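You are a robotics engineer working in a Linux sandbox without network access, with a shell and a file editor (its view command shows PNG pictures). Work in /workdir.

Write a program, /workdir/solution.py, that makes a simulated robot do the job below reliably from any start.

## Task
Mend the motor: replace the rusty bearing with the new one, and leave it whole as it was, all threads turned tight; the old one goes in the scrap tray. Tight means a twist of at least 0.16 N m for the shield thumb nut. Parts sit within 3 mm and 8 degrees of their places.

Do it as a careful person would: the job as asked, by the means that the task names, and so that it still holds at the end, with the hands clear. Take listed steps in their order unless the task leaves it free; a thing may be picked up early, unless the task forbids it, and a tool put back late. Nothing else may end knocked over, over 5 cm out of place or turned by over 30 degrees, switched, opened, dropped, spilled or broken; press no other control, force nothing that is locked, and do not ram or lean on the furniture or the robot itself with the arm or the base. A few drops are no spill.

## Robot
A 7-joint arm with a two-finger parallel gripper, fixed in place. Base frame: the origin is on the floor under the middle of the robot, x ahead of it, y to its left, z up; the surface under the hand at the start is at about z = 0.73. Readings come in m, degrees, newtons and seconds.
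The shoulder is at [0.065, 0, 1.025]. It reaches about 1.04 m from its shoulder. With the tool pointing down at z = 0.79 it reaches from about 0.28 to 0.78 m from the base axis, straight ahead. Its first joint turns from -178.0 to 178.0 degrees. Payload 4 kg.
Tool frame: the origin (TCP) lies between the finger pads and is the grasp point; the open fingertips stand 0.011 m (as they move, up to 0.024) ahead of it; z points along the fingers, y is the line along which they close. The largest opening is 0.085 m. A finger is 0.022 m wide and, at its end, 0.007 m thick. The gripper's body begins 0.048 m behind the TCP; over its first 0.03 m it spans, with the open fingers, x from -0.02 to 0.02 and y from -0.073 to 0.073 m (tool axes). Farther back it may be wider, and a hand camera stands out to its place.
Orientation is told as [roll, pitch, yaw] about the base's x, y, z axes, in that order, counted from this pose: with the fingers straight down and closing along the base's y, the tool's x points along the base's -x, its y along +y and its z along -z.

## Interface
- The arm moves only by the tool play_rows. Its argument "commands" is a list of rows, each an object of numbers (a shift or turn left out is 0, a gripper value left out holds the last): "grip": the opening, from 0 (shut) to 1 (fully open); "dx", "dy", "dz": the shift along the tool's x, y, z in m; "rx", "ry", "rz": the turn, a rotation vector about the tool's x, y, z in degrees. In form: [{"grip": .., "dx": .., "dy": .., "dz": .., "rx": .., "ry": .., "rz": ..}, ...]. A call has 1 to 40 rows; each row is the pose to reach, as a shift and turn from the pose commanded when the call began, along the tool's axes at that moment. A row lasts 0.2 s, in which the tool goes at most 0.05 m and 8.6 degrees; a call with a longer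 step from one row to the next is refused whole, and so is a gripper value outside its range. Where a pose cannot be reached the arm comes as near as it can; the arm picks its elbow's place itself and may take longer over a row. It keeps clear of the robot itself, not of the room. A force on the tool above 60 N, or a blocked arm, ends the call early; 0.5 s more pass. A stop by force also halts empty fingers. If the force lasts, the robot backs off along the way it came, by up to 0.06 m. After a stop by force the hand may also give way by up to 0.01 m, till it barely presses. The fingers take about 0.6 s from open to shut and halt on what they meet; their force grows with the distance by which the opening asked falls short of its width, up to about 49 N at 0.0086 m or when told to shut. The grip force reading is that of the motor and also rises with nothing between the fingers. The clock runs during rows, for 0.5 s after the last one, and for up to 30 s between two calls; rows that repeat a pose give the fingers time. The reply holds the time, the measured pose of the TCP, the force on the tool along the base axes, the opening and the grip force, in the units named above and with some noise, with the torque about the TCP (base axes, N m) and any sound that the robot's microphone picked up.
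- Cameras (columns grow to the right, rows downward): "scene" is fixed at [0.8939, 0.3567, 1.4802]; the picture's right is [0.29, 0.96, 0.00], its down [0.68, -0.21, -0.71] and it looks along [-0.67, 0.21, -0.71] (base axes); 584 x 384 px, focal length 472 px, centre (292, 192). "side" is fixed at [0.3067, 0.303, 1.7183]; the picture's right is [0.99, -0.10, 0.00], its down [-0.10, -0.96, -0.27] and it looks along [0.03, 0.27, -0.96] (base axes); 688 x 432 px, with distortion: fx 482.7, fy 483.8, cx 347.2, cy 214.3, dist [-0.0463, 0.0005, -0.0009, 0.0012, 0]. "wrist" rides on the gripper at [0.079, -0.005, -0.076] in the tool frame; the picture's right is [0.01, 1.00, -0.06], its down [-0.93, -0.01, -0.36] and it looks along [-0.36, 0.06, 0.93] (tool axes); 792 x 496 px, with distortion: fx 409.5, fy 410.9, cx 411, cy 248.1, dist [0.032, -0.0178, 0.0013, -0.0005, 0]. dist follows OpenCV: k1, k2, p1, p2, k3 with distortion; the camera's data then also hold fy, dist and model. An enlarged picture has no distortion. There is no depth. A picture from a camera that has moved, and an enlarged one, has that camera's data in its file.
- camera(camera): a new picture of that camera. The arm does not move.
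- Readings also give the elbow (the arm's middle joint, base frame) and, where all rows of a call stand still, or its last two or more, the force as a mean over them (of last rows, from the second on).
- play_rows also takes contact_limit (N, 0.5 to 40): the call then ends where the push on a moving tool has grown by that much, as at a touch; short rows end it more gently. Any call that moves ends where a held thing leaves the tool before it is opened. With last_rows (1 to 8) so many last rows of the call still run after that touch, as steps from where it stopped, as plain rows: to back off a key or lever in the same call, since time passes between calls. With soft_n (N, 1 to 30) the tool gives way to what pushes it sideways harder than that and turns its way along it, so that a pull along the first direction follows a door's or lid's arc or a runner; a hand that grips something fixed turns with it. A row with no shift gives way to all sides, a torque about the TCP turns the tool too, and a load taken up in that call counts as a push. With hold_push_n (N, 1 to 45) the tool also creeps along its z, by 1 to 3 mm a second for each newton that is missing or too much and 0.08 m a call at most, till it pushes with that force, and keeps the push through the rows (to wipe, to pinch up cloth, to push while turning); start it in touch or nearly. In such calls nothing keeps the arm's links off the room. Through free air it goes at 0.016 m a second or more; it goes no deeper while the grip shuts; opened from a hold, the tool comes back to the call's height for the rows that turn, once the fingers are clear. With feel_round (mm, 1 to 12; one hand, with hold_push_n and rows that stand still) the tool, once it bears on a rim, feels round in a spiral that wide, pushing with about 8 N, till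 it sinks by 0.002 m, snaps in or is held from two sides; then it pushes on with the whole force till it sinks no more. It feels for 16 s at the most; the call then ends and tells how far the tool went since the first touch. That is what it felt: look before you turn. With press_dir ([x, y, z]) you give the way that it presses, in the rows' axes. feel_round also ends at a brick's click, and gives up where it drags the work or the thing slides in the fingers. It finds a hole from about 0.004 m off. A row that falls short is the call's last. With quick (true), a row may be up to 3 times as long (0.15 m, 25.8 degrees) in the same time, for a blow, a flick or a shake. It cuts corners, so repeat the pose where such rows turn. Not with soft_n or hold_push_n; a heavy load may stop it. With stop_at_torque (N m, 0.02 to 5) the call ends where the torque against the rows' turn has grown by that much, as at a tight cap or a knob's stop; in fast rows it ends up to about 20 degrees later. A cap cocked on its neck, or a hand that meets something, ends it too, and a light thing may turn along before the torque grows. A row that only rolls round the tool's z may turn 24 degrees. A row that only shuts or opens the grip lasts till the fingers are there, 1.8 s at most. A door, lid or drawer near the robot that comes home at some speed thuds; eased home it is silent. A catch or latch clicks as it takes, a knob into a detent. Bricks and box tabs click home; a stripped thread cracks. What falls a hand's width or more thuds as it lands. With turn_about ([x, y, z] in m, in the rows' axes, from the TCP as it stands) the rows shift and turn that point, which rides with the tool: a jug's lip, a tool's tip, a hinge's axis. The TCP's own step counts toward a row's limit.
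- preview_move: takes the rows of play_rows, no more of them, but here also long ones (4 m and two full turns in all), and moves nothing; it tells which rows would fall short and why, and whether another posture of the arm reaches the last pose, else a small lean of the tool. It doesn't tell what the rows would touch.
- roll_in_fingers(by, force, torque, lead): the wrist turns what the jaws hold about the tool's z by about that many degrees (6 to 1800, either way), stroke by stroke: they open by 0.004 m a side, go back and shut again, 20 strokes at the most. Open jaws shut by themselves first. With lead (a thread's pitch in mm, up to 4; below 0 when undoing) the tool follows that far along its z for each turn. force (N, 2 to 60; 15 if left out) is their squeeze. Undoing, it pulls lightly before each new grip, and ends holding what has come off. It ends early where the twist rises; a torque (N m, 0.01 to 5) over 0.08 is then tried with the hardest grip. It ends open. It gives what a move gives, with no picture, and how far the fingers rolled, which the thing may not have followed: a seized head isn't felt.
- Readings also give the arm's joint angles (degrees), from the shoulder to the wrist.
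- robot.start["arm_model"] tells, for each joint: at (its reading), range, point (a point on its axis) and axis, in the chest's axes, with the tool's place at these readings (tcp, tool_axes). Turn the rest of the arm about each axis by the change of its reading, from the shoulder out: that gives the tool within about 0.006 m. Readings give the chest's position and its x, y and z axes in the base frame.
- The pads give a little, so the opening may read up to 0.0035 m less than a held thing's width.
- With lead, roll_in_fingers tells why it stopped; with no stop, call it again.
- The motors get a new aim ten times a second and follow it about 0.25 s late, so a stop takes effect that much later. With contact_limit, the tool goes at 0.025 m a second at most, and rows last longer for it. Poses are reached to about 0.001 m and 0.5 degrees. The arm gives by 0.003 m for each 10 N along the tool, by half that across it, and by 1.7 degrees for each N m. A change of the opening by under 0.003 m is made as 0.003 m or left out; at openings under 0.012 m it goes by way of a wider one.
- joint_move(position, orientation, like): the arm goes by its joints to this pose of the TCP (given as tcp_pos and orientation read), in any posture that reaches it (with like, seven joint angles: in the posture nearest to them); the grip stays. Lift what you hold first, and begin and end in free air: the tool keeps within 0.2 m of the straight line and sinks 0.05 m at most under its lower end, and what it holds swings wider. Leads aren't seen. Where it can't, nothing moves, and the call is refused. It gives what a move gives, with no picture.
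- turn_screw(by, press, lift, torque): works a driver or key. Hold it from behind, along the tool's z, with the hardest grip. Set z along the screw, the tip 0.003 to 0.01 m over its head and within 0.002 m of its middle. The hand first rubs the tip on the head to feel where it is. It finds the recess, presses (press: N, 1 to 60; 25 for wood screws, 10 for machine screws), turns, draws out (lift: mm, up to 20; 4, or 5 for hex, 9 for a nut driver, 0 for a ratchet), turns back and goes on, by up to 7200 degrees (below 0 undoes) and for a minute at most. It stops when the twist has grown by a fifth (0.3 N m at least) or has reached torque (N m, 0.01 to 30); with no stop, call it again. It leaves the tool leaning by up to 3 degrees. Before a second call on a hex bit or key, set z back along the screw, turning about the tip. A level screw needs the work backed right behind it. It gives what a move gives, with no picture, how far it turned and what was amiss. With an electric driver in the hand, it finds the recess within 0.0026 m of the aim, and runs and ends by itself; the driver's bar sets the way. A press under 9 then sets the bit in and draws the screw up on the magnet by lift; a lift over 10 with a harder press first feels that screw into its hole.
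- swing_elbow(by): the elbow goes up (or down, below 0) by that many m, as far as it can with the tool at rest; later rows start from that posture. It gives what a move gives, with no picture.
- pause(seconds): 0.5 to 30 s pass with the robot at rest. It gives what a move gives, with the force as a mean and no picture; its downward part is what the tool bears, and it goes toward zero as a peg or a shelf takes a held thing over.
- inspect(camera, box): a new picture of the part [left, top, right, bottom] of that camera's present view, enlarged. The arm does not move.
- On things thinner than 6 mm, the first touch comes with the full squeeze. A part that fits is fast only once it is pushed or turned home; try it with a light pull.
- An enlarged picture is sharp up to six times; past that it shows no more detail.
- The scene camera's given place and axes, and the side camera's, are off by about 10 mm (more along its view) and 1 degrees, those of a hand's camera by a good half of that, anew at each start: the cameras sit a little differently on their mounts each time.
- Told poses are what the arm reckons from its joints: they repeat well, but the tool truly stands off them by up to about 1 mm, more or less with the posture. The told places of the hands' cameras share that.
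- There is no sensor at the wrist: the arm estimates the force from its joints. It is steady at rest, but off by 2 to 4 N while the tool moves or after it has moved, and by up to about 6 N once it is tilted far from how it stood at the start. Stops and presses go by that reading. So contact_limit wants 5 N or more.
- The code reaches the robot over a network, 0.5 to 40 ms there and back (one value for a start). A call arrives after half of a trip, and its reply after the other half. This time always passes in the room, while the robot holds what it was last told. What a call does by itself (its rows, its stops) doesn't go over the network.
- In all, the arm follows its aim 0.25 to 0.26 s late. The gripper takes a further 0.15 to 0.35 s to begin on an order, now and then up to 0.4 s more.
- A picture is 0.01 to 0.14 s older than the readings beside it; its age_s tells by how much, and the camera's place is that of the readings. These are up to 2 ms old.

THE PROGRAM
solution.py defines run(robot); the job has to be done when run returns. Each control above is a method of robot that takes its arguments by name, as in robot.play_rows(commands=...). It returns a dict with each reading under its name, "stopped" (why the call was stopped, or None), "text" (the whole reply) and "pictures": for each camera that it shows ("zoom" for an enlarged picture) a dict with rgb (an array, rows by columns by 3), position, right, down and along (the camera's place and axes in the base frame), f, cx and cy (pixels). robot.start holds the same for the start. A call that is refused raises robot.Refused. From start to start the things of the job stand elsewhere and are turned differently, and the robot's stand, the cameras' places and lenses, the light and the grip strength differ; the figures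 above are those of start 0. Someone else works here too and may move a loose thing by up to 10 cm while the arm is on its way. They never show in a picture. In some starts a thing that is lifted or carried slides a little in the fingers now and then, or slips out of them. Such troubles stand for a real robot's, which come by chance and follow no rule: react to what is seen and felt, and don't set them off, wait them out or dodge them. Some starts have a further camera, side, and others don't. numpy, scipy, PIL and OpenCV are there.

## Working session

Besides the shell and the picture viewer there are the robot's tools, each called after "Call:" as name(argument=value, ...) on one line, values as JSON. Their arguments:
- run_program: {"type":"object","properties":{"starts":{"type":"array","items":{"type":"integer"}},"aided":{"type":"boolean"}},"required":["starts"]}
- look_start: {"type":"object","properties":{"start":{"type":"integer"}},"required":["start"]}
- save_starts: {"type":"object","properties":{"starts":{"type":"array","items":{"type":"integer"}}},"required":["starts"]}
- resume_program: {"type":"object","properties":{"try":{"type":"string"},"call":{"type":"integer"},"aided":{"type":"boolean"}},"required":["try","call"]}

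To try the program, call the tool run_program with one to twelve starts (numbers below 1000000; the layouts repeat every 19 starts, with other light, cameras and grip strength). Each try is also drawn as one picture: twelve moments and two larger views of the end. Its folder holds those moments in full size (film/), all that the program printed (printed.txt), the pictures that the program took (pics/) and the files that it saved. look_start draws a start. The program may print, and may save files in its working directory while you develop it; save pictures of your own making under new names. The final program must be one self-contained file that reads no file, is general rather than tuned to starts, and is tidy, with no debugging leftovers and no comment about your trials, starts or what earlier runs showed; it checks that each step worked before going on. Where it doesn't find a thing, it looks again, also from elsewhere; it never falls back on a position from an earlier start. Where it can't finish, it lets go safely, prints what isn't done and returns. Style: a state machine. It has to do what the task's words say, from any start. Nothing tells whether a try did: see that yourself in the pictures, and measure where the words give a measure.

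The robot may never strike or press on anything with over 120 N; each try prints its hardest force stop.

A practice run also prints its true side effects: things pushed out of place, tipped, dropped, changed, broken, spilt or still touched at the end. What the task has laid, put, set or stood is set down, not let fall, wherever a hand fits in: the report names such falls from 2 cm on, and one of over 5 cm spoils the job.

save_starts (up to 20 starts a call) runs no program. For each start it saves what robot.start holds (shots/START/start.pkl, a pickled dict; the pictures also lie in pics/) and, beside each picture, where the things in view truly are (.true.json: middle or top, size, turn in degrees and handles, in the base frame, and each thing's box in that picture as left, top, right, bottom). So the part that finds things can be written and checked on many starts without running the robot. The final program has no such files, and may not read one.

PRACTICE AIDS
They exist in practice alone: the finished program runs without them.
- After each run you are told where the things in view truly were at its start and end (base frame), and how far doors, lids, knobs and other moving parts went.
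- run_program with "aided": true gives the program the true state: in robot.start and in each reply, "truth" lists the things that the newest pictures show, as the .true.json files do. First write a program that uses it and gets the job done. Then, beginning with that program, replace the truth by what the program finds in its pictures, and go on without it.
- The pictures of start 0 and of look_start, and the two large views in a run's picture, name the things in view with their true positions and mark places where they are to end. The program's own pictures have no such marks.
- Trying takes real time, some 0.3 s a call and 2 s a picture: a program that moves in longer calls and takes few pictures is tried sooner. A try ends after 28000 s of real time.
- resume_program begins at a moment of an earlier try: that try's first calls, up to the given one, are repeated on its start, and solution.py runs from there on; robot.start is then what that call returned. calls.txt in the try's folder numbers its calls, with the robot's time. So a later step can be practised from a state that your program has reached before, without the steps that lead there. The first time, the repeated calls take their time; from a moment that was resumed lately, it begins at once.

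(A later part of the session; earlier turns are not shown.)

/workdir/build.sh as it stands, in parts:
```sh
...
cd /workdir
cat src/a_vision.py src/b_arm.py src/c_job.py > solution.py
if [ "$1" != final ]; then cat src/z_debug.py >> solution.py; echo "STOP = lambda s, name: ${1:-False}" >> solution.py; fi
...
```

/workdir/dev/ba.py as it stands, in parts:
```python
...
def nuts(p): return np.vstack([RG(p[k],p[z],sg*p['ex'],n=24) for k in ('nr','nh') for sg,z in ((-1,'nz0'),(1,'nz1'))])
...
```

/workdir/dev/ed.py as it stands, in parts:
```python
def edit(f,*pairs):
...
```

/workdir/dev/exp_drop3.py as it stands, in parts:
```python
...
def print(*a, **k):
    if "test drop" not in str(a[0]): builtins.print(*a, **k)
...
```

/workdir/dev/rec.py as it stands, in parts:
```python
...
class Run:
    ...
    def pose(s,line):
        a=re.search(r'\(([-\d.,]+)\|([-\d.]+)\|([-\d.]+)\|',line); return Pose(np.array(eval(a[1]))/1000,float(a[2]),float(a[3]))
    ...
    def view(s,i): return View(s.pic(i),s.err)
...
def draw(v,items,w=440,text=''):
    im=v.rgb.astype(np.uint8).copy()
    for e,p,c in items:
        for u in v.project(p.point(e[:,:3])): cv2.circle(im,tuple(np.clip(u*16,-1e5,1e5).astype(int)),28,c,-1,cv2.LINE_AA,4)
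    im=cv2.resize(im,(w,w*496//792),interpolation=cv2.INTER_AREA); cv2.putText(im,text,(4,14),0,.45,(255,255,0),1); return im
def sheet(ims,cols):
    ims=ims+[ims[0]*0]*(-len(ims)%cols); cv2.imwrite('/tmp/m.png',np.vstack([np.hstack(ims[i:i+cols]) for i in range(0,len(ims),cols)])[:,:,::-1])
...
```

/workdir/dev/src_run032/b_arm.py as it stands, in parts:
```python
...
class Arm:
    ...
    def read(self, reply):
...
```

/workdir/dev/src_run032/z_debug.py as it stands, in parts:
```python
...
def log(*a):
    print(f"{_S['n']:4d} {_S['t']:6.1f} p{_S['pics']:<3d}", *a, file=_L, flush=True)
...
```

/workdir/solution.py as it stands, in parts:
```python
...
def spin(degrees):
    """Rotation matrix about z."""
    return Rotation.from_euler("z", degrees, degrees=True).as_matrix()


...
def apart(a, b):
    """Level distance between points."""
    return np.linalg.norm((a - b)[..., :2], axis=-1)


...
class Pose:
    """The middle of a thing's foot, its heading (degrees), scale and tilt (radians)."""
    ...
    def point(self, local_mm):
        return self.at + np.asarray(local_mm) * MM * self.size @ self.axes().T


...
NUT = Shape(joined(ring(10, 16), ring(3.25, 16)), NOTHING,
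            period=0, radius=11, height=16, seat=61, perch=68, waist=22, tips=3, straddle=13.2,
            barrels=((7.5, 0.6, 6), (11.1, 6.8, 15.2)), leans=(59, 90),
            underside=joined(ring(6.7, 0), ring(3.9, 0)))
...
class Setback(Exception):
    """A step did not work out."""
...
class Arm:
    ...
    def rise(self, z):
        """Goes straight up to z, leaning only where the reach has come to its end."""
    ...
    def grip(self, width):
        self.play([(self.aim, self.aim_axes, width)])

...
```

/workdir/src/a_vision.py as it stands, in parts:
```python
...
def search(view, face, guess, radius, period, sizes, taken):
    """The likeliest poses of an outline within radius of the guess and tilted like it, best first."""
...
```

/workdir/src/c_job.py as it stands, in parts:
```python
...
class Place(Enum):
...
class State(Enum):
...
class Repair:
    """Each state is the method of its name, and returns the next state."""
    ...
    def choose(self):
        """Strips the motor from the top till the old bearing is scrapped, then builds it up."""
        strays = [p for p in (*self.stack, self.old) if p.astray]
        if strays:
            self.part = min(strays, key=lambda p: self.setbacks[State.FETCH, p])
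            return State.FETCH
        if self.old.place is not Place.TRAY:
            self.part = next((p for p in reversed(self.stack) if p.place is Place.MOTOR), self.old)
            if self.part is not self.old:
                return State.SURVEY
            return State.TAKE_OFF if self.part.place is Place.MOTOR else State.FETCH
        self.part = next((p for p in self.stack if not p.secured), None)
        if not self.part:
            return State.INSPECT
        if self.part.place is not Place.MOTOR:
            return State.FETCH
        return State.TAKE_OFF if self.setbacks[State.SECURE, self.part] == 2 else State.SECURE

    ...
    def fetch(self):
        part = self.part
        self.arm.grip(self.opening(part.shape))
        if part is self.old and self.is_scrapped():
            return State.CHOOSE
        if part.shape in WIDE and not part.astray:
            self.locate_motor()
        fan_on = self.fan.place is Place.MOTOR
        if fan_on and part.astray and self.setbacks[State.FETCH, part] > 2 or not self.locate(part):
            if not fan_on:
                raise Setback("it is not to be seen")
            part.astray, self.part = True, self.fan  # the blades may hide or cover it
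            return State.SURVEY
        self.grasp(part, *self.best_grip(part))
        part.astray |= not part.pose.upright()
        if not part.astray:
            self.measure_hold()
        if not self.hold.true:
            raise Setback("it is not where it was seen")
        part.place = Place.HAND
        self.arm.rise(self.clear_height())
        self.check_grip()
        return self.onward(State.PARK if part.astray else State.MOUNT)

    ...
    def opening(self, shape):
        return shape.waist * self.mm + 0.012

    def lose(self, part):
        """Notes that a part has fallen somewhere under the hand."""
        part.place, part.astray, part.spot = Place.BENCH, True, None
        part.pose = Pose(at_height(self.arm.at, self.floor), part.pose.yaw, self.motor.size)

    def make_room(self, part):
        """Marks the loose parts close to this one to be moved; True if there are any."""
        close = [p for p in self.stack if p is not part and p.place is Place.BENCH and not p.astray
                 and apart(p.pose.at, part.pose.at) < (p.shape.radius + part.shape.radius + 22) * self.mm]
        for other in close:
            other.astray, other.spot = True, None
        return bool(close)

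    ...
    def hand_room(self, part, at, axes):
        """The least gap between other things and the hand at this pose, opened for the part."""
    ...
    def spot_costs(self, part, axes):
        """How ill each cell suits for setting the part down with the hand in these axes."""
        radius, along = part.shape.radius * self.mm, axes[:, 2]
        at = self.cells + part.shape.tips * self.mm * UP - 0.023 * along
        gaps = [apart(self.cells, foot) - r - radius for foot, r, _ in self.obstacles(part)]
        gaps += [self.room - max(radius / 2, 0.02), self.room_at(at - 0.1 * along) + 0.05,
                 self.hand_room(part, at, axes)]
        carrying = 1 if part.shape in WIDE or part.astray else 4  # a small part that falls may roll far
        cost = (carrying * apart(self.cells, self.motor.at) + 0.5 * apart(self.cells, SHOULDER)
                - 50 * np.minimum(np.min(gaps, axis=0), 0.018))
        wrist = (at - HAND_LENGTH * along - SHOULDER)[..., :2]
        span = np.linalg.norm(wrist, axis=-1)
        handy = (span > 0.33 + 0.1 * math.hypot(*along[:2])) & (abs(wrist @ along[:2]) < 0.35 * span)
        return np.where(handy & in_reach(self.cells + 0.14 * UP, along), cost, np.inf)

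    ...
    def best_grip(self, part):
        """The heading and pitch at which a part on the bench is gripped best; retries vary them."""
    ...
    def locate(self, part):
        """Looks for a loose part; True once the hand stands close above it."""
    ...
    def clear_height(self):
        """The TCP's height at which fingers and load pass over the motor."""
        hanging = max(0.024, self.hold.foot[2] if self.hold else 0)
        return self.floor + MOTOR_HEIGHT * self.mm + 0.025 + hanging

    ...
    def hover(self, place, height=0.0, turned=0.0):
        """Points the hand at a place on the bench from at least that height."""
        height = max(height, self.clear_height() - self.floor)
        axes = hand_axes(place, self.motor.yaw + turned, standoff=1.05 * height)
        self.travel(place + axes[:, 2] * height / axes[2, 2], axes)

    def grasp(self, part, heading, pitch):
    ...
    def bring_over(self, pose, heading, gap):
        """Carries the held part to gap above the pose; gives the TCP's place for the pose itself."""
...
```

Call:
run_program(starts=[116,120,125,101,104,107,110,118], aided=true)

```text
start 116: the program ran to its end; ended at 1676 s after 1032 calls; force stops 0; side effects: motor worn was dropped, not set down; picture: runs/036_start116/film.png
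truly, at the start (base frame, m): new bearing middle [0.584, 0.349, 0.745], turned -8.0 degrees; motor end shield middle [0.451, 0.468, 0.807], turned -8.0 degrees; motor fan middle [0.452, 0.475, 0.833], turned -8.0 degrees; shield thumb nut middle [0.511, 0.46, 0.81], turned -8.0 degrees; shaft cap middle [0.451, 0.468, 0.863], turned -8.0 degrees; motor scrap top [0.7, 0.332, 0.744], turned -8.0 degrees; fan motor middle [0.451, 0.468, 0.803], turned -8.0 degrees; motor job board middle [0.45, 0.458, 0.734], turned -8.0 degrees; scrap tray middle [0.7, 0.332, 0.751], turned -8.0 degrees
truly, at the end (base frame, m): new bearing middle [0.452, 0.468, 0.806], turned 65.0 degrees; motor end shield middle [0.452, 0.469, 0.807], turned -8.0 degrees; motor fan middle [0.453, 0.475, 0.833], turned -8.0 degrees; shield thumb nut middle [0.392, 0.477, 0.81], turned 58.0 degrees; shield thumb nut middle [0.512, 0.46, 0.81], turned 5.0 degrees; shaft cap middle [0.452, 0.468, 0.863], turned 11.0 degrees; rusty bearing middle [0.68, 0.325, 0.749], turned 0.0 degrees; motor scrap top [0.699, 0.333, 0.744], turned -8.0 degrees; fan motor middle [0.452, 0.468, 0.803], turned -8.0 degrees; motor job board middle [0.45, 0.459, 0.734], turned -8.0 degrees; motor leaflet middle [0.425, 0.763, 0.861], turned -13.0 degrees; scrap tray middle [0.699, 0.333, 0.751], turned -8.0 degrees
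FETCH, second nut: it is not to be seen
SECURE, cap: it is not on the motor
The motor is mended.
sim 1676.0 real 2704 calls 1032 pics 205

start 120: the program ran to its end; ended at 1016 s after 609 calls; force stops 0; side effects: none; picture: runs/036_start120/film.png
truly, at the start (base frame, m): new bearing middle [0.525, 0.51, 0.748], turned 4.0 degrees; motor end shield middle [0.361, 0.596, 0.81], turned 4.0 degrees; motor fan middle [0.36, 0.603, 0.837], turned 4.0 degrees; shield thumb nut middle [0.422, 0.601, 0.814], turned -16.0 degrees; shaft cap middle [0.361, 0.596, 0.867], turned 4.0 degrees; motor scrap top [0.657, 0.526, 0.748], turned -69.0 degrees; fan motor middle [0.361, 0.596, 0.806], turned 4.0 degrees; motor job board middle [0.362, 0.586, 0.737], turned 4.0 degrees
truly, at the end (base frame, m): new bearing middle [0.387, 0.606, 0.798], turned -37.0 degrees; motor end shield middle [0.162, 0.656, 0.754], turned 4.0 degrees; motor fan middle [0.186, 0.485, 0.766], turned 92.0 degrees; shield thumb nut middle [0.069, 0.527, 0.751], turned -139.0 degrees; shield thumb nut middle [0.494, 0.56, 0.751], turned -81.0 degrees; shaft cap middle [0.081, 0.461, 0.751], turned 169.0 degrees; rusty bearing middle [0.658, 0.525, 0.753], turned 99.0 degrees; motor scrap top [0.657, 0.526, 0.748], turned -69.0 degrees; fan motor middle [0.361, 0.595, 0.806], turned 4.0 degrees; motor job board middle [0.362, 0.587, 0.737], turned 4.0 degrees; scrap tray middle [0.657, 0.526, 0.755], turned -69.0 degrees
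FETCH, rusty bearing: stopped in row 5: the held thing left the tool; the commanded pose is now the measured one
SECURE, new bearing: it is not on the motor
FETCH, new bearing: the fingers met something on their way down
FETCH, new bearing: the fingers met something on their way down
FETCH, new bearing: it is not in the fingers
FETCH, new bearing: the fingers met something on their way down
FETCH, new bearing: it is not to be seen
Not done: the new bearing is not in place; the shield is not in place; the first nut is not in place; the second nut is not in place; the fan is not in place; the cap is not in place
sim 1015.6 real 1518 calls 609 pics 128

start 125: the program ran to its end; ended at 680 s after 439 calls; force stops 0; side effects: none; picture: runs/036_start125/film.png
truly, at the start (base frame, m): new bearing middle [0.486, 0.473, 0.753], turned 10.0 degrees; motor end shield middle [0.323, 0.543, 0.814], turned 10.0 degrees; motor fan middle [0.321, 0.549, 0.84], turned 10.0 degrees; shield thumb nut middle [0.381, 0.553, 0.817], turned -142.0 degrees; shaft cap middle [0.323, 0.543, 0.869], turned 10.0 degrees; motor scrap top [0.6, 0.494, 0.752], turned 10.0 degrees
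truly, at the end (base frame, m): new bearing middle [0.486, 0.473, 0.753], turned 10.0 degrees; motor end shield middle [0.323, 0.543, 0.814], turned 10.0 degrees; motor fan middle [0.167, 0.412, 0.77], turned 10.0 degrees; shield thumb nut middle [0.202, 0.411, 0.759], turned 145.0 degrees; shield thumb nut middle [0.455, 0.523, 0.756], turned 144.0 degrees; shaft cap middle [0.455, 0.583, 0.756], turned 66.0 degrees; rusty bearing middle [0.323, 0.543, 0.813], turned 10.0 degrees; motor scrap top [0.601, 0.494, 0.752], turned 10.0 degrees; fan motor middle [0.323, 0.543, 0.81], turned 10.0 degrees; motor job board middle [0.324, 0.533, 0.743], turned 10.0 degrees; scrap tray middle [0.601, 0.494, 0.76], turned 10.0 degrees
FETCH, first nut: it is not to be seen
FETCH, first nut: it is not to be seen
FETCH, first nut: it is not to be seen
FETCH, first nut: it is not to be seen
FETCH, first nut: it is not to be seen
Not done: the new bearing is not in place; the first nut is not in place; the second nut is not in place; the fan is not in place; the cap is not in place; the rusty bearing is not in the tray
sim 680.2 real 975 calls 439 pics 122

start 101: the program ran to its end; ended at 551 s after 344 calls; force stops 0; side effects: none; picture: runs/036_start101/film.png
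truly, at the start (base frame, m): new bearing middle [0.525, 0.511, 0.748], turned 5.0 degrees; motor end shield middle [0.361, 0.596, 0.81], turned 5.0 degrees; motor fan middle [0.36, 0.603, 0.837], turned 5.0 degrees; shield thumb nut middle [0.421, 0.601, 0.814], turned -15.0 degrees; shaft cap middle [0.361, 0.596, 0.867], turned 5.0 degrees; motor scrap top [0.657, 0.526, 0.748], turned -69.0 degrees; fan motor middle [0.361, 0.596, 0.806], turned 5.0 degrees; motor job board middle [0.361, 0.587, 0.737], turned 5.0 degrees
truly, at the end (base frame, m): new bearing middle [0.525, 0.511, 0.748], turned 5.0 degrees; motor end shield middle [0.36, 0.595, 0.81], turned 4.0 degrees; motor fan middle [0.196, 0.479, 0.766], turned 5.0 degrees; shield thumb nut middle [0.299, 0.59, 0.813], turned 4.0 degrees; shield thumb nut middle [0.6, 0.739, 0.755], turned -127.0 degrees; shaft cap middle [0.085, 0.456, 0.751], turned 119.0 degrees; motor scrap top [0.657, 0.526, 0.748], turned -69.0 degrees; scrap tray middle [0.657, 0.526, 0.755], turned -69.0 degrees; fan motor middle [0.36, 0.595, 0.806], turned 4.0 degrees; motor job board middle [0.361, 0.587, 0.737], turned 5.0 degrees; motor leaflet middle [0.267, 0.883, 0.864], turned 12.0 degrees
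FETCH, second nut: the fingers met something on their way down
FETCH, second nut: the fingers met something on their way down
FETCH, second nut: the fingers met something on their way down
FETCH, second nut: the fingers met something on their way down
FETCH, second nut: the fingers met something on their way down
Not done: the new bearing is not in place; the second nut is not in place; the fan is not in place; the cap is not in place; the rusty bearing is not in the tray
sim 550.7 real 788 calls 344 pics 78

start 104: the program ran to its end; ended at 1254 s after 694 calls; force stops 0; side effects: motor bearing was dropped, not set down; picture: runs/036_start104/film.png
truly, at the start (base frame, m): new bearing middle [0.376, 0.551, 0.742], turned 4.0 degrees; motor end shield middle [0.213, 0.633, 0.807], turned 4.0 degrees; motor fan middle [0.212, 0.64, 0.835], turned 4.0 degrees; shield thumb nut middle [0.277, 0.638, 0.81], turned 4.0 degrees; shaft cap middle [0.213, 0.633, 0.867], turned 4.0 degrees; motor scrap top [0.509, 0.567, 0.74], turned 102.0 degrees
truly, at the end (base frame, m): new bearing middle [0.322, 0.588, 0.754], turned -25.0 degrees; motor end shield middle [-0.016, 0.701, 0.747], turned 155.0 degrees; motor fan middle [0.028, 0.532, 0.76], turned 5.0 degrees; shield thumb nut middle [0.325, 0.521, 0.745], turned -173.0 degrees; shield thumb nut middle [0.405, 0.617, 0.745], turned -21.0 degrees; shaft cap middle [0.357, 0.622, 0.745], turned 24.0 degrees; rusty bearing middle [0.509, 0.567, 0.746], turned -68.0 degrees; motor scrap top [0.509, 0.567, 0.74], turned 102.0 degrees; fan motor middle [0.213, 0.633, 0.803], turned 4.0 degrees; motor job board middle [0.213, 0.624, 0.731], turned 4.0 degrees; scrap tray middle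 [0.509, 0.567, 0.747], turned 102.0 degrees
FETCH, new bearing: it is not to be seen
FETCH, new bearing: it is not to be seen
FETCH, new bearing: it is not to be seen
FETCH, new bearing: it is not to be seen
FETCH, new bearing: it is not to be seen
Not done: the new bearing is not in place; the shield is not in place; the first nut is not in place; the second nut is not in place; the fan is not in place; the cap is not in place
sim 1253.8 real 2062 calls 694 pics 158

start 107: the program ran to its end; ended at 1125 s after 581 calls; force stops 0; side effects: motor worn was dropped, not set down; picture: runs/036_start107/film.png
truly, at the start (base frame, m): new bearing middle [0.428, 0.496, 0.751], turned 7.0 degrees; motor end shield middle [0.258, 0.576, 0.813], turned 7.0 degrees; motor fan middle [0.257, 0.582, 0.839], turned 7.0 degrees; shield thumb nut middle [0.319, 0.583, 0.817], turned 59.0 degrees; shaft cap middle [0.258, 0.576, 0.87], turned 7.0 degrees; motor scrap top [0.562, 0.509, 0.75], turned -161.0 degrees
truly, at the end (base frame, m): new bearing middle [0.428, 0.496, 0.751], turned 7.0 degrees; motor end shield middle [0.055, 0.619, 0.756], turned 6.0 degrees; motor fan middle [0.105, 0.448, 0.768], turned -94.0 degrees; shield thumb nut middle [0.399, 0.559, 0.754], turned 134.0 degrees; shield thumb nut middle [0.375, 0.471, 0.754], turned -8.0 degrees; shaft cap middle [0.439, 0.568, 0.754], turned 3.0 degrees; rusty bearing middle [0.735, 0.634, 0.739], turned -109.0 degrees; motor scrap top [0.562, 0.509, 0.75], turned -161.0 degrees; fan motor middle [0.259, 0.575, 0.809], turned 6.0 degrees; motor job board middle [0.26, 0.566, 0.74], turned 7.0 degrees; scrap tray middle [0.562, 0.509, 0.756], turned -161.0 degrees
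FETCH, fan: it is not to be seen
FETCH, rusty bearing: it is not to be seen
FETCH, rusty bearing: it is not to be seen
FETCH, rusty bearing: it is not to be seen
FETCH, rusty bearing: it is not to be seen
FETCH, rusty bearing: it is not to be seen
Not done: the new bearing is not in place; the shield is not in place; the first nut is not in place; the second nut is not in place; the fan is not in place; the cap is not in place; the rusty bearing is not in the tray
sim 1125.3 real 1710 calls 579 pics 146

start 110: the program ran to its end; ended at 1060 s after 565 calls; force stops 0; side effects: motor worn on the floor; motor worn was dropped, not set down; picture: runs/036_start110/film.png
truly, at the start (base frame, m): new bearing middle [0.52, 0.39, 0.754], turned 3.0 degrees; motor end shield middle [0.363, 0.476, 0.813], turned 3.0 degrees; motor fan middle [0.362, 0.482, 0.838], turned 3.0 degrees; shield thumb nut middle [0.305, 0.473, 0.817], turned 131.0 degrees; shaft cap middle [0.363, 0.476, 0.867], turned 3.0 degrees; motor scrap top [0.638, 0.397, 0.753], turned 3.0 degrees; fan motor middle [0.363, 0.476, 0.809], turned 3.0 degrees; motor job board middle [0.363, 0.467, 0.743], turned 3.0 degrees
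truly, at the end (base frame, m): new bearing middle [0.52, 0.39, 0.754], turned 3.0 degrees; motor end shield middle [0.162, 0.528, 0.759], turned 4.0 degrees; motor fan middle [0.194, 0.371, 0.77], turned 4.0 degrees; shield thumb nut middle [0.492, 0.524, 0.757], turned -42.0 degrees; shield thumb nut middle [0.466, 0.36, 0.757], turned 93.0 degrees; shaft cap middle [0.499, 0.457, 0.756], turned 132.0 degrees; rusty bearing middle [0.762, -0.434, 0.023], turned -80.0 degrees; motor scrap top [0.638, 0.397, 0.753], turned 3.0 degrees; fan motor middle [0.363, 0.476, 0.809], turned 3.0 degrees; motor job board middle [0.363, 0.467, 0.743], turned 3.0 degrees; scrap tray middle [0.638, 0.397, 0.76], turned 3.0 degrees; motor leaflet middle [0.387, 0.762, 0.87], turned 2.0 degrees
FETCH, rusty bearing: it is not to be seen
FETCH, rusty bearing: it is not to be seen
FETCH, rusty bearing: it is not to be seen
FETCH, rusty bearing: it is not to be seen
FETCH, rusty bearing: it is not to be seen
Not done: the new bearing is not in place; the shield is not in place; the first nut is not in place; the second nut is not in place; the fan is not in place; the cap is not in place; the rusty bearing is not in the tray
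sim 1060.0 real 1672 calls 565 pics 136

start 118: the program ran to its end; ended at 980 s after 637 calls; force stops 0; side effects: none; picture: runs/036_start118/film.png
truly, at the start (base frame, m): new bearing middle [0.455, 0.327, 0.751], turned -3.0 degrees; motor end shield middle [0.303, 0.433, 0.814], turned -3.0 degrees; motor fan middle [0.303, 0.44, 0.841], turned -3.0 degrees; shield thumb nut middle [0.241, 0.436, 0.817], turned -3.0 degrees; shield thumb nut middle [0.364, 0.43, 0.818], turned 11.0 degrees; shaft cap middle [0.303, 0.433, 0.871], turned -3.0 degrees; motor scrap top [0.585, 0.326, 0.75], turned -167.0 degrees; fan motor middle [0.303, 0.433, 0.81], turned -3.0 degrees; blue shirt middle [-0.17, 0.638, 0.782], its own corners (two of the hem, then the upper outer ends) [[-0.076, 0.642, 0.742], [-0.181, 0.62, 0.74], [-0.083, 0.763, 0.751], [-0.104, 0.575, 0.74]], the middle of its top edge [-0.279, 0.676, 0.744], 12% lying open; motor job board middle [0.302, 0.423, 0.741], turned -3.0 degrees; washing basket middle [-0.177, 0.661, 0.777], turned 87.0 degrees
truly, at the end (base frame, m): new bearing middle [0.303, 0.433, 0.813], turned 53.0 degrees; motor end shield middle [0.303, 0.433, 0.814], turned -3.0 degrees; motor fan middle [0.126, 0.332, 0.769], turned -102.0 degrees; shield thumb nut middle [0.302, 0.646, 0.746], turned 21.0 degrees; shield thumb nut middle [0.395, 0.301, 0.755], turned 71.0 degrees; shaft cap middle [0.44, 0.393, 0.754], turned 24.0 degrees; rusty bearing middle [0.587, 0.325, 0.756], turned 103.0 degrees; motor scrap top [0.586, 0.326, 0.75], turned -167.0 degrees; motor leaflet middle [0.32, 0.759, 0.868], turned -3.0 degrees; fan motor middle [0.303, 0.433, 0.81], turned -3.0 degrees; motor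 job board middle [0.302, 0.423, 0.741], turned -3.0 degrees
FETCH, first nut: the fingers met something on their way down
FETCH, first nut: the fingers met something on their way down
FETCH, first nut: the fingers met something on their way down
FETCH, first nut: the fingers met something on their way down
FETCH, first nut: the fingers met something on their way down
Not done: the first nut is not in place; the second nut is not in place; the fan is not in place; the cap is not in place
sim 980.4 real 1507 calls 637 pics 133
```

```bash
cd /workdir && cat > /tmp/t.py <<'E'
exec(open('/workdir/dev/rec.py').read())
ims=[]
for s in (101,118,104,107,120):
    r=Run(f'036_start{s}')
    k=[i for i,x in enumerate(r.log) if 'EXP drop' in x or 'SETBACK fetch stopped' in x][-1]
    n=int(re.search(r' p(\d+)',r.log[k])[1])
    print(s,r.log[k][:100], r.motor.at, r.motor.yaw, sum('EXP drop' in x for x in r.log))
    L=[x for x in r.log[k+1:] if (' . ' not in x or 'stopped' in x) and 'STATE' not in x and 'test drop' not in x and 'None' not in x]
    for x in L[:6]: print('   ',x[:140])
    m=[int(re.search(r' p(\d+)',x)[1]) for x in L if ' locate ' in x or 'examine' in x][0]
    f=[int(re.search(r' p(\d+)',x)[1]) for x in r.log[k:] if 'STATE fetch' in x][0]
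    pics=[f+1,m-1,m]
    if s==107: pics=[f+1,f+7,f+8]
    for i in pics: ims.append(draw(r.view(i),[],text=f'{s} {i}'))
sheet(ims,3)
E
python3 /tmp/t.py; grep -c 'EXP drop' runs/036*/log.txt | tr '\n' ' '
```

```text
101  222  370.1 p49  EXP drop ('second nut', False) at 91.4,-20.2,184.1 [0.3605 0.5962 0.7429] 4.4 2
     232  377.9 p52    spot_fallen (594.0,743.2,754.3|0.0|1.0167|55.0,70.7) [('299.0,590.0,813.0', 4.0, 0), ('600.0,739.0,755.0', -127.0, 90)]
     237  388.6 p54    locate (593.4,743.8,754.4|0.0|1.0167|54.9,71.4) [('600.0,739.0,755.0', -127.0, 90)]
     241  397.7 p54      . play_ 10 601.3,719.5,777.3 o -38.8,-25.9,142.3 F 0.7,-1.3,3.2 w 34.8 0.2 j3 -5 stopped in row 10: the force on the to
     241  397.7 p54  SETBACK fetch the fingers met something on their way down
     255  411.6 p58    spot_fallen (594.2,743.1,754.5|0.0|1.0167|54.8,70.7) [('299.0,590.0,813.0', 4.0, 0), ('600.0,739.0,755.0', -127.0, 90)]
     260  421.6 p60    locate (593.6,743.9,754.6|0.0|1.0167|54.7,71.1) [('600.0,739.0,755.0', -127.0, 90)]
118  537  845.7 p109 EXP drop ('first nut', True) at 27.4,5.8,185.5 [0.3031 0.4329 0.7457] -2.4 5
     552  858.3 p115   spot_fallen (306.8,636.8,749.0|0.0|1.0268|-84.6,-33.1) [('302.0,646.0,746.0', 21.0, 90), ('395.0,301.0,755.0', 71.0, 0)]
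     558  870.3 p117   locate (305.7,637.8,746.5|0.0|1.0268|-83.3,-32.3) [('302.0,646.0,746.0', 21.0, 90), ('395.0,301.0,755.0', 71.0, 0)]
     560  873.9 p117     . play_ 10 300.8,651.7,790.7 o 0.1,0.6,-68.8 F 1.4,-1.1,1.0 w 34.8 0.0 j3 -17 stopped in row 7: the force on the tool c
     560  873.9 p117 SETBACK fetch the fingers met something on their way down
     570  883.3 p119   spot_fallen (307.2,637.8,750.8|0.0|1.0268|-83.7,-33.1) [('302.0,646.0,746.0', 21.0, 90), ('395.0,301.0,755.0', 71.0, 0)]
     575  892.9 p121   locate (305.6,637.5,745.9|0.0|1.0268|-83.9,-31.5) [('302.0,646.0,746.0', 21.0, 90), ('395.0,301.0,755.0', 71.0, 0)]
104  484  807.2 p98  EXP drop ('new bearing', True) at 52.2,-31.1,188.7 [0.2124 0.6337 0.737 ] 4.5 6
     517  878.6 p108   locate (266.8,606.9,737.0|0.0|1.0705|0.0,0.0) [('322.0,588.0,754.0', -25.0, 90)]
     517  878.6 p108 SETBACK fetch it is not to be seen
     543  927.4 p116   examine rejected (272.4,615.2,811.3|4.5|1.0705|-55.9,-14.4) [('322.0,588.0,754.0', -25.0, 90)]
     556  954.9 p120   locate (266.8,606.9,737.0|0.0|1.0705|0.0,0.0) [('322.0,588.0,754.0', -25.0, 90)]
     556  954.9 p120 SETBACK fetch it is not to be seen
     589 1028.6 p130   locate (266.8,606.9,737.0|0.0|1.0705|0.0,0.0) [('322.0,588.0,754.0', -25.0, 90)]
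107  382  696.1 p86  EXP drop ('rusty bearing', False) at 282.8,-108.7,219.9 [0.2581 0.5757 0.7448] 6.6 3
     421  780.8 p98    locate (551.9,497.5,744.8|6.2|1.0159|0.0,0.0) [('735.0,634.0,739.0', -109.0, 0)]
     421  780.8 p98  SETBACK fetch it is not to be seen
     460  865.3 p110   locate (551.9,497.5,744.8|6.2|1.0159|0.0,0.0) [('735.0,634.0,739.0', -109.0, 0)]
     460  865.3 p110 SETBACK fetch it is not to be seen
     499  949.4 p122   locate (551.9,497.5,744.8|6.2|1.0159|0.0,0.0) [('735.0,634.0,739.0', -109.0, 0)]
     499  949.4 p122 SETBACK fetch it is not to be seen
120  479  813.0 p102 EXP drop ('new bearing', True) at -0.3,0.1,182.3 [0.3608 0.5967 0.7432] 4.3 5
     486  824.8 p102 SETBACK feel_for it is not on the motor
     486  824.8 p102 SETBACK secure it is not on the motor
     498  837.6 p105   locate (378.3,615.3,791.5|3.6|1.0146|-11.1,12.5) [('380.0,616.0,798.0', -15.0, 18)]
     500  840.5 p105     . play_ 8 381.4,615.5,833.5 o -0.3,-0.1,-176.2 F 2.2,-3.7,-0.4 w 44.5 0.4 j3 -1 stopped in row 7: the force on the tool
     500  840.5 p105 SETBACK fetch the fingers met something on their way down
     513  854.7 p108   locate (379.8,615.8,793.5|3.6|1.0146|-11.6,9.0) [('380.0,616.0,798.0', -15.0, 18)]
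runs/036_start101/log.txt:2 runs/036_start104/log.txt:6 runs/036_start107/log.txt:3 runs/036_start110/log.txt:3 runs/036_start116/log.txt:9 runs/036_start118/log.txt:5 runs/036_start120/log.txt:5 runs/036_start125/log.txt:3 
```

View /tmp/m.png

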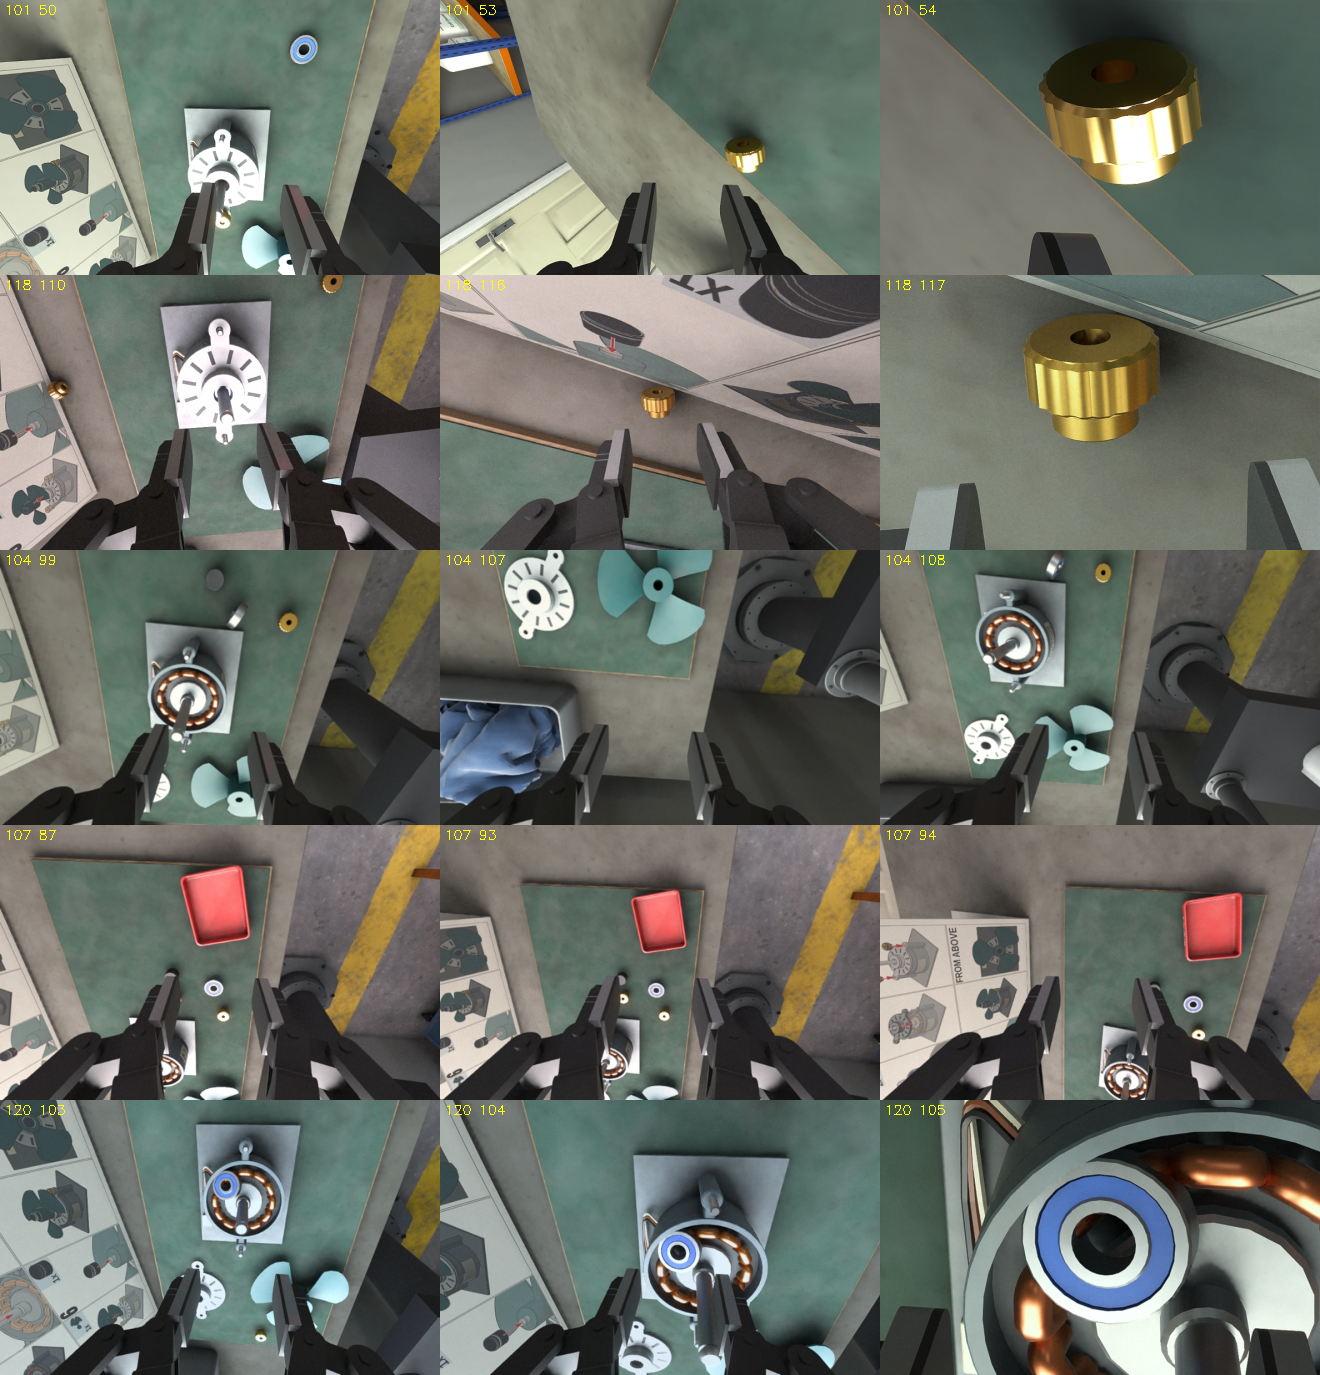

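```bash
cd /workdir && cat > /tmp/e.py <<'E'
exec(open('/workdir/dev/ed.py').read())
edit('c_job.py',
("        fan_on = self.fan.place is Place.MOTOR\n", "        self.grasp(part, *self.best_grip(part))",
"""        fan_on, failures = self.fan.place is Place.MOTOR, self.setbacks[State.FETCH, part]
        if (fan_on and part.astray and failures > 2) or not self.locate(part):
            if fan_on:  # the blades may hide or cover it
                part.astray, self.part = True, self.fan
                return State.SURVEY
            if failures == 2:  # it may lie under the fan on the bench
                part.pose = replace(part.pose, at=self.fan.pose.at)
                self.make_room(part)
            raise Setback("it is not to be seen")
"""))
E
python3 /tmp/e.py && ./build.sh final && awk 'length>110' solution.py; sed -n '/def fetch/,/def turn_up/p' solution.py
cat > dev/exp_underfan.py <<'E'
_park = Repair.park; _U = []
def _park2(J):
    if _U or J.part is not J.nuts[1]: return _park(J)
    _U.append(1); arm = J.arm
    J.bring_over(Pose(J.fan.pose.point(spin(150) @ [58, 0, 0]), 0, J.motor.size), J.motor.yaw + 60, 0.034)
    arm.grip(J.opening(NUT)); arm.rise(J.clear_height()); arm.grip(0); J.hover(J.motor.point([-60, 0, 0]))
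    log("EXP drop under fan"); raise Setback("test drop")
Repair.park = _park2
STOP = lambda s, name: name == "take_off" and s.part is s.shield
E
./build.sh && cat dev/exp_underfan.py >> solution.py && python3 -m py_compile solution.py
```

```text
1602 solution.py
    def fetch(self):
        part = self.part
        self.arm.grip(self.opening(part.shape))
        if part is self.old and self.is_scrapped():
            return State.CHOOSE
        if part.shape in WIDE and not part.astray:
            self.locate_motor()
        fan_on, failures = self.fan.place is Place.MOTOR, self.setbacks[State.FETCH, part]
        if (fan_on and part.astray and failures > 2) or not self.locate(part):
            if fan_on:  # the blades may hide or cover it
                part.astray, self.part = True, self.fan
                return State.SURVEY
            if failures == 2:  # it may lie under the fan on the bench
                part.pose = replace(part.pose, at=self.fan.pose.at)
                self.make_room(part)
            raise Setback("it is not to be seen")
        self.grasp(part, *self.best_grip(part))
        part.astray |= not part.pose.upright()
        if not part.astray:
            self.measure_hold()
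        if not self.hold.true:
            raise Setback("it is not where it was seen")
        part.place = Place.HAND
        self.arm.rise(self.clear_height())
        self.check_grip()
        return self.onward(State.PARK if part.astray else State.MOUNT)

    def turn_up(self):
1662 solution.py
```

Call:
run_program(starts=[125,101], aided=true)

```text
start 125: the program ran to its end; ended at 821 s after 508 calls; force stops 0; side effects: motor shield is still touched; picture: runs/037_start125/film.png
truly, at the start (base frame, m): new bearing middle [0.486, 0.473, 0.753], turned 10.0 degrees; motor end shield middle [0.323, 0.543, 0.814], turned 10.0 degrees; motor fan middle [0.321, 0.549, 0.84], turned 10.0 degrees; shield thumb nut middle [0.381, 0.553, 0.817], turned -142.0 degrees; shaft cap middle [0.323, 0.543, 0.869], turned 10.0 degrees; motor scrap top [0.6, 0.494, 0.752], turned 10.0 degrees
truly, at the end (base frame, m): new bearing middle [0.486, 0.473, 0.753], turned 10.0 degrees; motor end shield middle [0.323, 0.543, 0.912], turned 10.0 degrees; motor fan middle [0.074, 0.382, 0.77], turned 10.0 degrees; shield thumb nut middle [0.439, 0.451, 0.756], turned 44.0 degrees; shield thumb nut middle [0.199, 0.391, 0.756], turned 45.0 degrees; shaft cap middle [0.464, 0.539, 0.756], turned 44.0 degrees; rusty bearing middle [0.323, 0.543, 0.813], turned 10.0 degrees; motor scrap top [0.601, 0.494, 0.752], turned 10.0 degrees; fan motor middle [0.323, 0.543, 0.81], turned 10.0 degrees; motor job board middle [0.324, 0.533, 0.743], turned 10.0 degrees; motor leaflet middle [0.2, 0.817, 0.87], turned 12.0 degrees; scrap tray middle [0.601, 0.494, 0.76], turned 10.0 degrees
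PARK, second nut: test drop
FETCH, second nut: it is not to be seen
FETCH, second nut: it is not to be seen
FETCH, second nut: it is not to be seen
FETCH, second nut: other parts leave no room for the fingers
stopped by hook
sim 820.8 real 1190 calls 508 pics 116

start 101: the program ran to its end; ended at 528 s after 384 calls; force stops 0; side effects: none; picture: runs/037_start101/film.png
truly, at the start (base frame, m): new bearing middle [0.525, 0.511, 0.748], turned 5.0 degrees; motor end shield middle [0.361, 0.596, 0.81], turned 5.0 degrees; motor fan middle [0.36, 0.603, 0.837], turned 5.0 degrees; shield thumb nut middle [0.421, 0.601, 0.814], turned -15.0 degrees; shaft cap middle [0.361, 0.596, 0.867], turned 5.0 degrees; motor scrap top [0.657, 0.526, 0.748], turned -69.0 degrees; fan motor middle [0.361, 0.596, 0.806], turned 5.0 degrees; motor job board middle [0.361, 0.587, 0.737], turned 5.0 degrees
truly, at the end (base frame, m): new bearing middle [0.525, 0.511, 0.748], turned 5.0 degrees; motor end shield middle [0.36, 0.594, 0.81], turned 4.0 degrees; motor fan middle [0.084, 0.489, 0.766], turned 4.0 degrees; shield thumb nut middle [0.299, 0.59, 0.813], turned 4.0 degrees; shield thumb nut middle [0.139, 0.501, 0.751], turned -12.0 degrees; shaft cap middle [0.473, 0.484, 0.751], turned -4.0 degrees; rusty bearing middle [0.36, 0.594, 0.809], turned 4.0 degrees; motor scrap top [0.656, 0.526, 0.748], turned -69.0 degrees; fan motor middle [0.36, 0.594, 0.806], turned 4.0 degrees; motor job board middle [0.361, 0.586, 0.737], turned 5.0 degrees; scrap tray middle [0.656, 0.526, 0.755], turned -69.0 degrees
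PARK, second nut: test drop
FETCH, second nut: it is not to be seen
FETCH, second nut: it is not to be seen
FETCH, second nut: it is not to be seen
FETCH, second nut: it is not to be seen
FETCH, second nut: it is not to be seen
FETCH, second nut: it is not to be seen
Not done: the new bearing is not in place; the second nut is not in place; the fan is not in place; the cap is not in place; the rusty bearing is not in the tray
sim 527.6 real 742 calls 384 pics 105
```

```bash
cd /workdir && cat > /tmp/e.py <<'E'
exec(open('/workdir/dev/ed.py').read())
edit('c_job.py',
("""        strays = [p for p in (*self.stack, self.old) if p.astray]
        if strays:
            self.part = min(strays, key=lambda p: self.setbacks[State.FETCH, p])
""","""        if self.strays():
            self.part = min(self.strays(), key=lambda p: self.setbacks[State.FETCH, p])
"""),
("""    def lose(self, part):
""","""    def strays(self):
        return [p for p in (*self.stack, self.old) if p.astray]

    def lose(self, part):
"""),
("""                 self.hand_room(part, at, axes)]
        carrying""","""                 self.hand_room(part, at, axes)]
        unsure = [p.pose.at for p in self.strays() if p is not part]  # these get five times the berth
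        gaps += [(apart(self.cells, place) - radius) / 5 for place in unsure]
        carrying"""))
E
python3 /tmp/e.py && ./build.sh final && awk 'length>110' solution.py; ./build.sh && cat dev/exp_underfan.py >> solution.py && python3 -m py_compile solution.py
```

```text
1606 solution.py
1666 solution.py
```

Call:
run_program(starts=[125,101], aided=true)

```text
start 125: the program ran to its end; ended at 532 s after 388 calls; force stops 0; side effects: none; picture: runs/038_start125/film.png
truly, at the start (base frame, m): new bearing middle [0.486, 0.473, 0.753], turned 10.0 degrees; motor end shield middle [0.323, 0.543, 0.814], turned 10.0 degrees; motor fan middle [0.321, 0.549, 0.84], turned 10.0 degrees; shield thumb nut middle [0.381, 0.553, 0.817], turned -142.0 degrees; shaft cap middle [0.323, 0.543, 0.869], turned 10.0 degrees; motor scrap top [0.6, 0.494, 0.752], turned 10.0 degrees
truly, at the end (base frame, m): new bearing middle [0.486, 0.473, 0.753], turned 10.0 degrees; motor end shield middle [0.323, 0.543, 0.814], turned 10.0 degrees; motor fan middle [0.065, 0.426, 0.77], turned 10.0 degrees; shield thumb nut middle [0.264, 0.532, 0.818], turned 113.0 degrees; shaft cap middle [0.463, 0.539, 0.756], turned 47.0 degrees; rusty bearing middle [0.323, 0.543, 0.813], turned 10.0 degrees; motor scrap top [0.601, 0.494, 0.752], turned 10.0 degrees; fan motor middle [0.323, 0.543, 0.81], turned 10.0 degrees; motor job board middle [0.324, 0.533, 0.743], turned 10.0 degrees; scrap tray middle [0.601, 0.494, 0.76], turned 10.0 degrees; motor leaflet middle [0.2, 0.817, 0.87], turned 12.0 degrees
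PARK, second nut: test drop
FETCH, second nut: it is not to be seen
FETCH, second nut: it is not to be seen
FETCH, second nut: it is not to be seen
FETCH, second nut: it is not to be seen
FETCH, second nut: it is not to be seen
FETCH, second nut: it is not to be seen
Not done: the new bearing is not in place; the second nut is not in place; the fan is not in place; the cap is not in place; the rusty bearing is not in the tray
sim 532.3 real 711 calls 388 pics 113

start 101: the program ran to its end; ended at 541 s after 398 calls; force stops 0; side effects: none; picture: runs/038_start101/film.png
truly, at the start (base frame, m): new bearing middle [0.525, 0.511, 0.748], turned 5.0 degrees; motor end shield middle [0.361, 0.596, 0.81], turned 5.0 degrees; motor fan middle [0.36, 0.603, 0.837], turned 5.0 degrees; shield thumb nut middle [0.421, 0.601, 0.814], turned -15.0 degrees; shaft cap middle [0.361, 0.596, 0.867], turned 5.0 degrees; motor scrap top [0.657, 0.526, 0.748], turned -69.0 degrees; fan motor middle [0.361, 0.596, 0.806], turned 5.0 degrees; motor job board middle [0.361, 0.587, 0.737], turned 5.0 degrees
truly, at the end (base frame, m): new bearing middle [0.525, 0.511, 0.748], turned 5.0 degrees; motor end shield middle [0.36, 0.595, 0.81], turned 4.0 degrees; motor fan middle [0.08, 0.505, 0.766], turned 5.0 degrees; shield thumb nut middle [0.299, 0.59, 0.813], turned 4.0 degrees; shield thumb nut middle [0.143, 0.495, 0.751], turned -13.0 degrees; shaft cap middle [0.468, 0.48, 0.751], turned -4.0 degrees; rusty bearing middle [0.36, 0.595, 0.809], turned 4.0 degrees; motor scrap top [0.657, 0.526, 0.748], turned -69.0 degrees; fan motor middle [0.36, 0.595, 0.806], turned 4.0 degrees; motor job board middle [0.361, 0.587, 0.737], turned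 5.0 degrees; scrap tray middle [0.657, 0.526, 0.755], turned -69.0 degrees
PARK, second nut: test drop
FETCH, second nut: it is not to be seen
FETCH, second nut: it is not to be seen
FETCH, second nut: it is not to be seen
FETCH, second nut: it is not to be seen
FETCH, second nut: it is not to be seen
FETCH, second nut: it is not to be seen
Not done: the new bearing is not in place; the second nut is not in place; the fan is not in place; the cap is not in place; the rusty bearing is not in the tray
sim 540.8 real 741 calls 398 pics 118
```

```bash
cd /workdir && grep -h ' survey tray' runs/038_start101/log.txt runs/038_start125/log.txt | sed 's/.*spots/spots/' && cat > /tmp/e.py <<'E'
exec(open('/workdir/dev/ed.py').read())
edit('c_job.py',
("""        \"\"\"Marks the loose parts close to this one to be moved; True if there are any.\"\"\"""",
 """        \"\"\"Frees all spots and marks the loose parts close to this one to be moved; True if any are.\"\"\""""),
("""        for other in close:
            other.astray, other.spot = True, None
""","""        for other in self.stack:
            other.astray, other.spot = other.astray or other in close, None
"""))
E
python3 /tmp/e.py && ./build.sh final && awk 'length>110' solution.py; ./build.sh && cat dev/exp_underfan.py >> solution.py && python3 -m py_compile solution.py
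```

```text
spots ['-200.1,59.3', '128.9,-45.9', '-291.4,-34.0', '-172.9,-111.2', '98.9,-123.9']
spots ['-200.1,59.3', '128.9,-45.9', '-291.4,-34.1', '-172.9,-111.3', '99.0,-123.8']
spots ['-199.9,63.1', '128.9,-45.7', '-291.1,-30.4', '-172.0,-109.7', '100.0,-122.0']
spots ['-200.4,60.5', '174.6,-23.3', '97.8,-111.1', '-173.7,-106.9', '137.1,-28.8']
spots ['-200.5,60.4', '97.9,-111.0', '130.5,25.3', '-173.6,-107.0', '137.1,-28.7']
spots ['-200.5,60.3', '98.0,-111.0', '178.6,-23.9', '-173.6,-107.1', '137.1,-28.7']
1606 solution.py
1666 solution.py
```

Call:
run_program(starts=[125,101], aided=true)

```text
start 125: the program ran to its end; ended at 654 s after 399 calls; force stops 0; side effects: motor shield is still touched; picture: runs/039_start125/film.png
truly, at the start (base frame, m): new bearing middle [0.486, 0.473, 0.753], turned 10.0 degrees; motor end shield middle [0.323, 0.543, 0.814], turned 10.0 degrees; motor fan middle [0.321, 0.549, 0.84], turned 10.0 degrees; shield thumb nut middle [0.381, 0.553, 0.817], turned -142.0 degrees; shaft cap middle [0.323, 0.543, 0.869], turned 10.0 degrees; motor scrap top [0.6, 0.494, 0.752], turned 10.0 degrees
truly, at the end (base frame, m): new bearing middle [0.486, 0.473, 0.753], turned 10.0 degrees; motor end shield middle [0.322, 0.543, 0.912], turned 11.0 degrees; motor fan middle [0.125, 0.606, 0.77], turned 10.0 degrees; shield thumb nut middle [0.439, 0.45, 0.756], turned 45.0 degrees; shield thumb nut middle [0.198, 0.391, 0.756], turned -94.0 degrees; shaft cap middle [0.464, 0.538, 0.756], turned 44.0 degrees; rusty bearing middle [0.323, 0.543, 0.813], turned 10.0 degrees; motor scrap top [0.601, 0.494, 0.752], turned 10.0 degrees; fan motor middle [0.323, 0.543, 0.81], turned 10.0 degrees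; motor job board middle [0.324, 0.533, 0.743], turned 10.0 degrees; motor leaflet middle [0.2, 0.817, 0.87], turned 12.0 degrees; scrap tray middle [0.601, 0.494, 0.76], turned 10.0 degrees
PARK, second nut: test drop
FETCH, second nut: it is not to be seen
FETCH, second nut: other parts leave no room for the fingers
stopped by hook
sim 654.0 real 940 calls 399 pics 94

start 101: the program ran to its end; ended at 671 s after 402 calls; force stops 0; side effects: motor shield is still touched; picture: runs/039_start101/film.png
truly, at the start (base frame, m): new bearing middle [0.525, 0.511, 0.748], turned 5.0 degrees; motor end shield middle [0.361, 0.596, 0.81], turned 5.0 degrees; motor fan middle [0.36, 0.603, 0.837], turned 5.0 degrees; shield thumb nut middle [0.421, 0.601, 0.814], turned -15.0 degrees; shaft cap middle [0.361, 0.596, 0.867], turned 5.0 degrees; motor scrap top [0.657, 0.526, 0.748], turned -69.0 degrees; fan motor middle [0.361, 0.596, 0.806], turned 5.0 degrees; motor job board middle [0.361, 0.587, 0.737], turned 5.0 degrees
truly, at the end (base frame, m): new bearing middle [0.525, 0.511, 0.748], turned 5.0 degrees; motor end shield middle [0.36, 0.596, 0.911], turned 4.0 degrees; motor fan middle [0.157, 0.646, 0.766], turned 4.0 degrees; shield thumb nut middle [0.494, 0.56, 0.751], turned 159.0 degrees; shield thumb nut middle [0.22, 0.456, 0.751], turned -152.0 degrees; shaft cap middle [0.469, 0.481, 0.751], turned -4.0 degrees; rusty bearing middle [0.361, 0.596, 0.809], turned 4.0 degrees; motor scrap top [0.657, 0.526, 0.748], turned -69.0 degrees; fan motor middle [0.361, 0.596, 0.806], turned 4.0 degrees; motor job board middle [0.361, 0.587, 0.737], turned 5.0 degrees; motor leaflet middle [0.267, 0.883, 0.864], turned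 12.0 degrees; scrap tray middle [0.657, 0.526, 0.755], turned -69.0 degrees
PARK, second nut: test drop
FETCH, second nut: it is not to be seen
FETCH, second nut: it is not to be seen
FETCH, second nut: it is not to be seen
stopped by hook
sim 671.5 real 976 calls 402 pics 95
```

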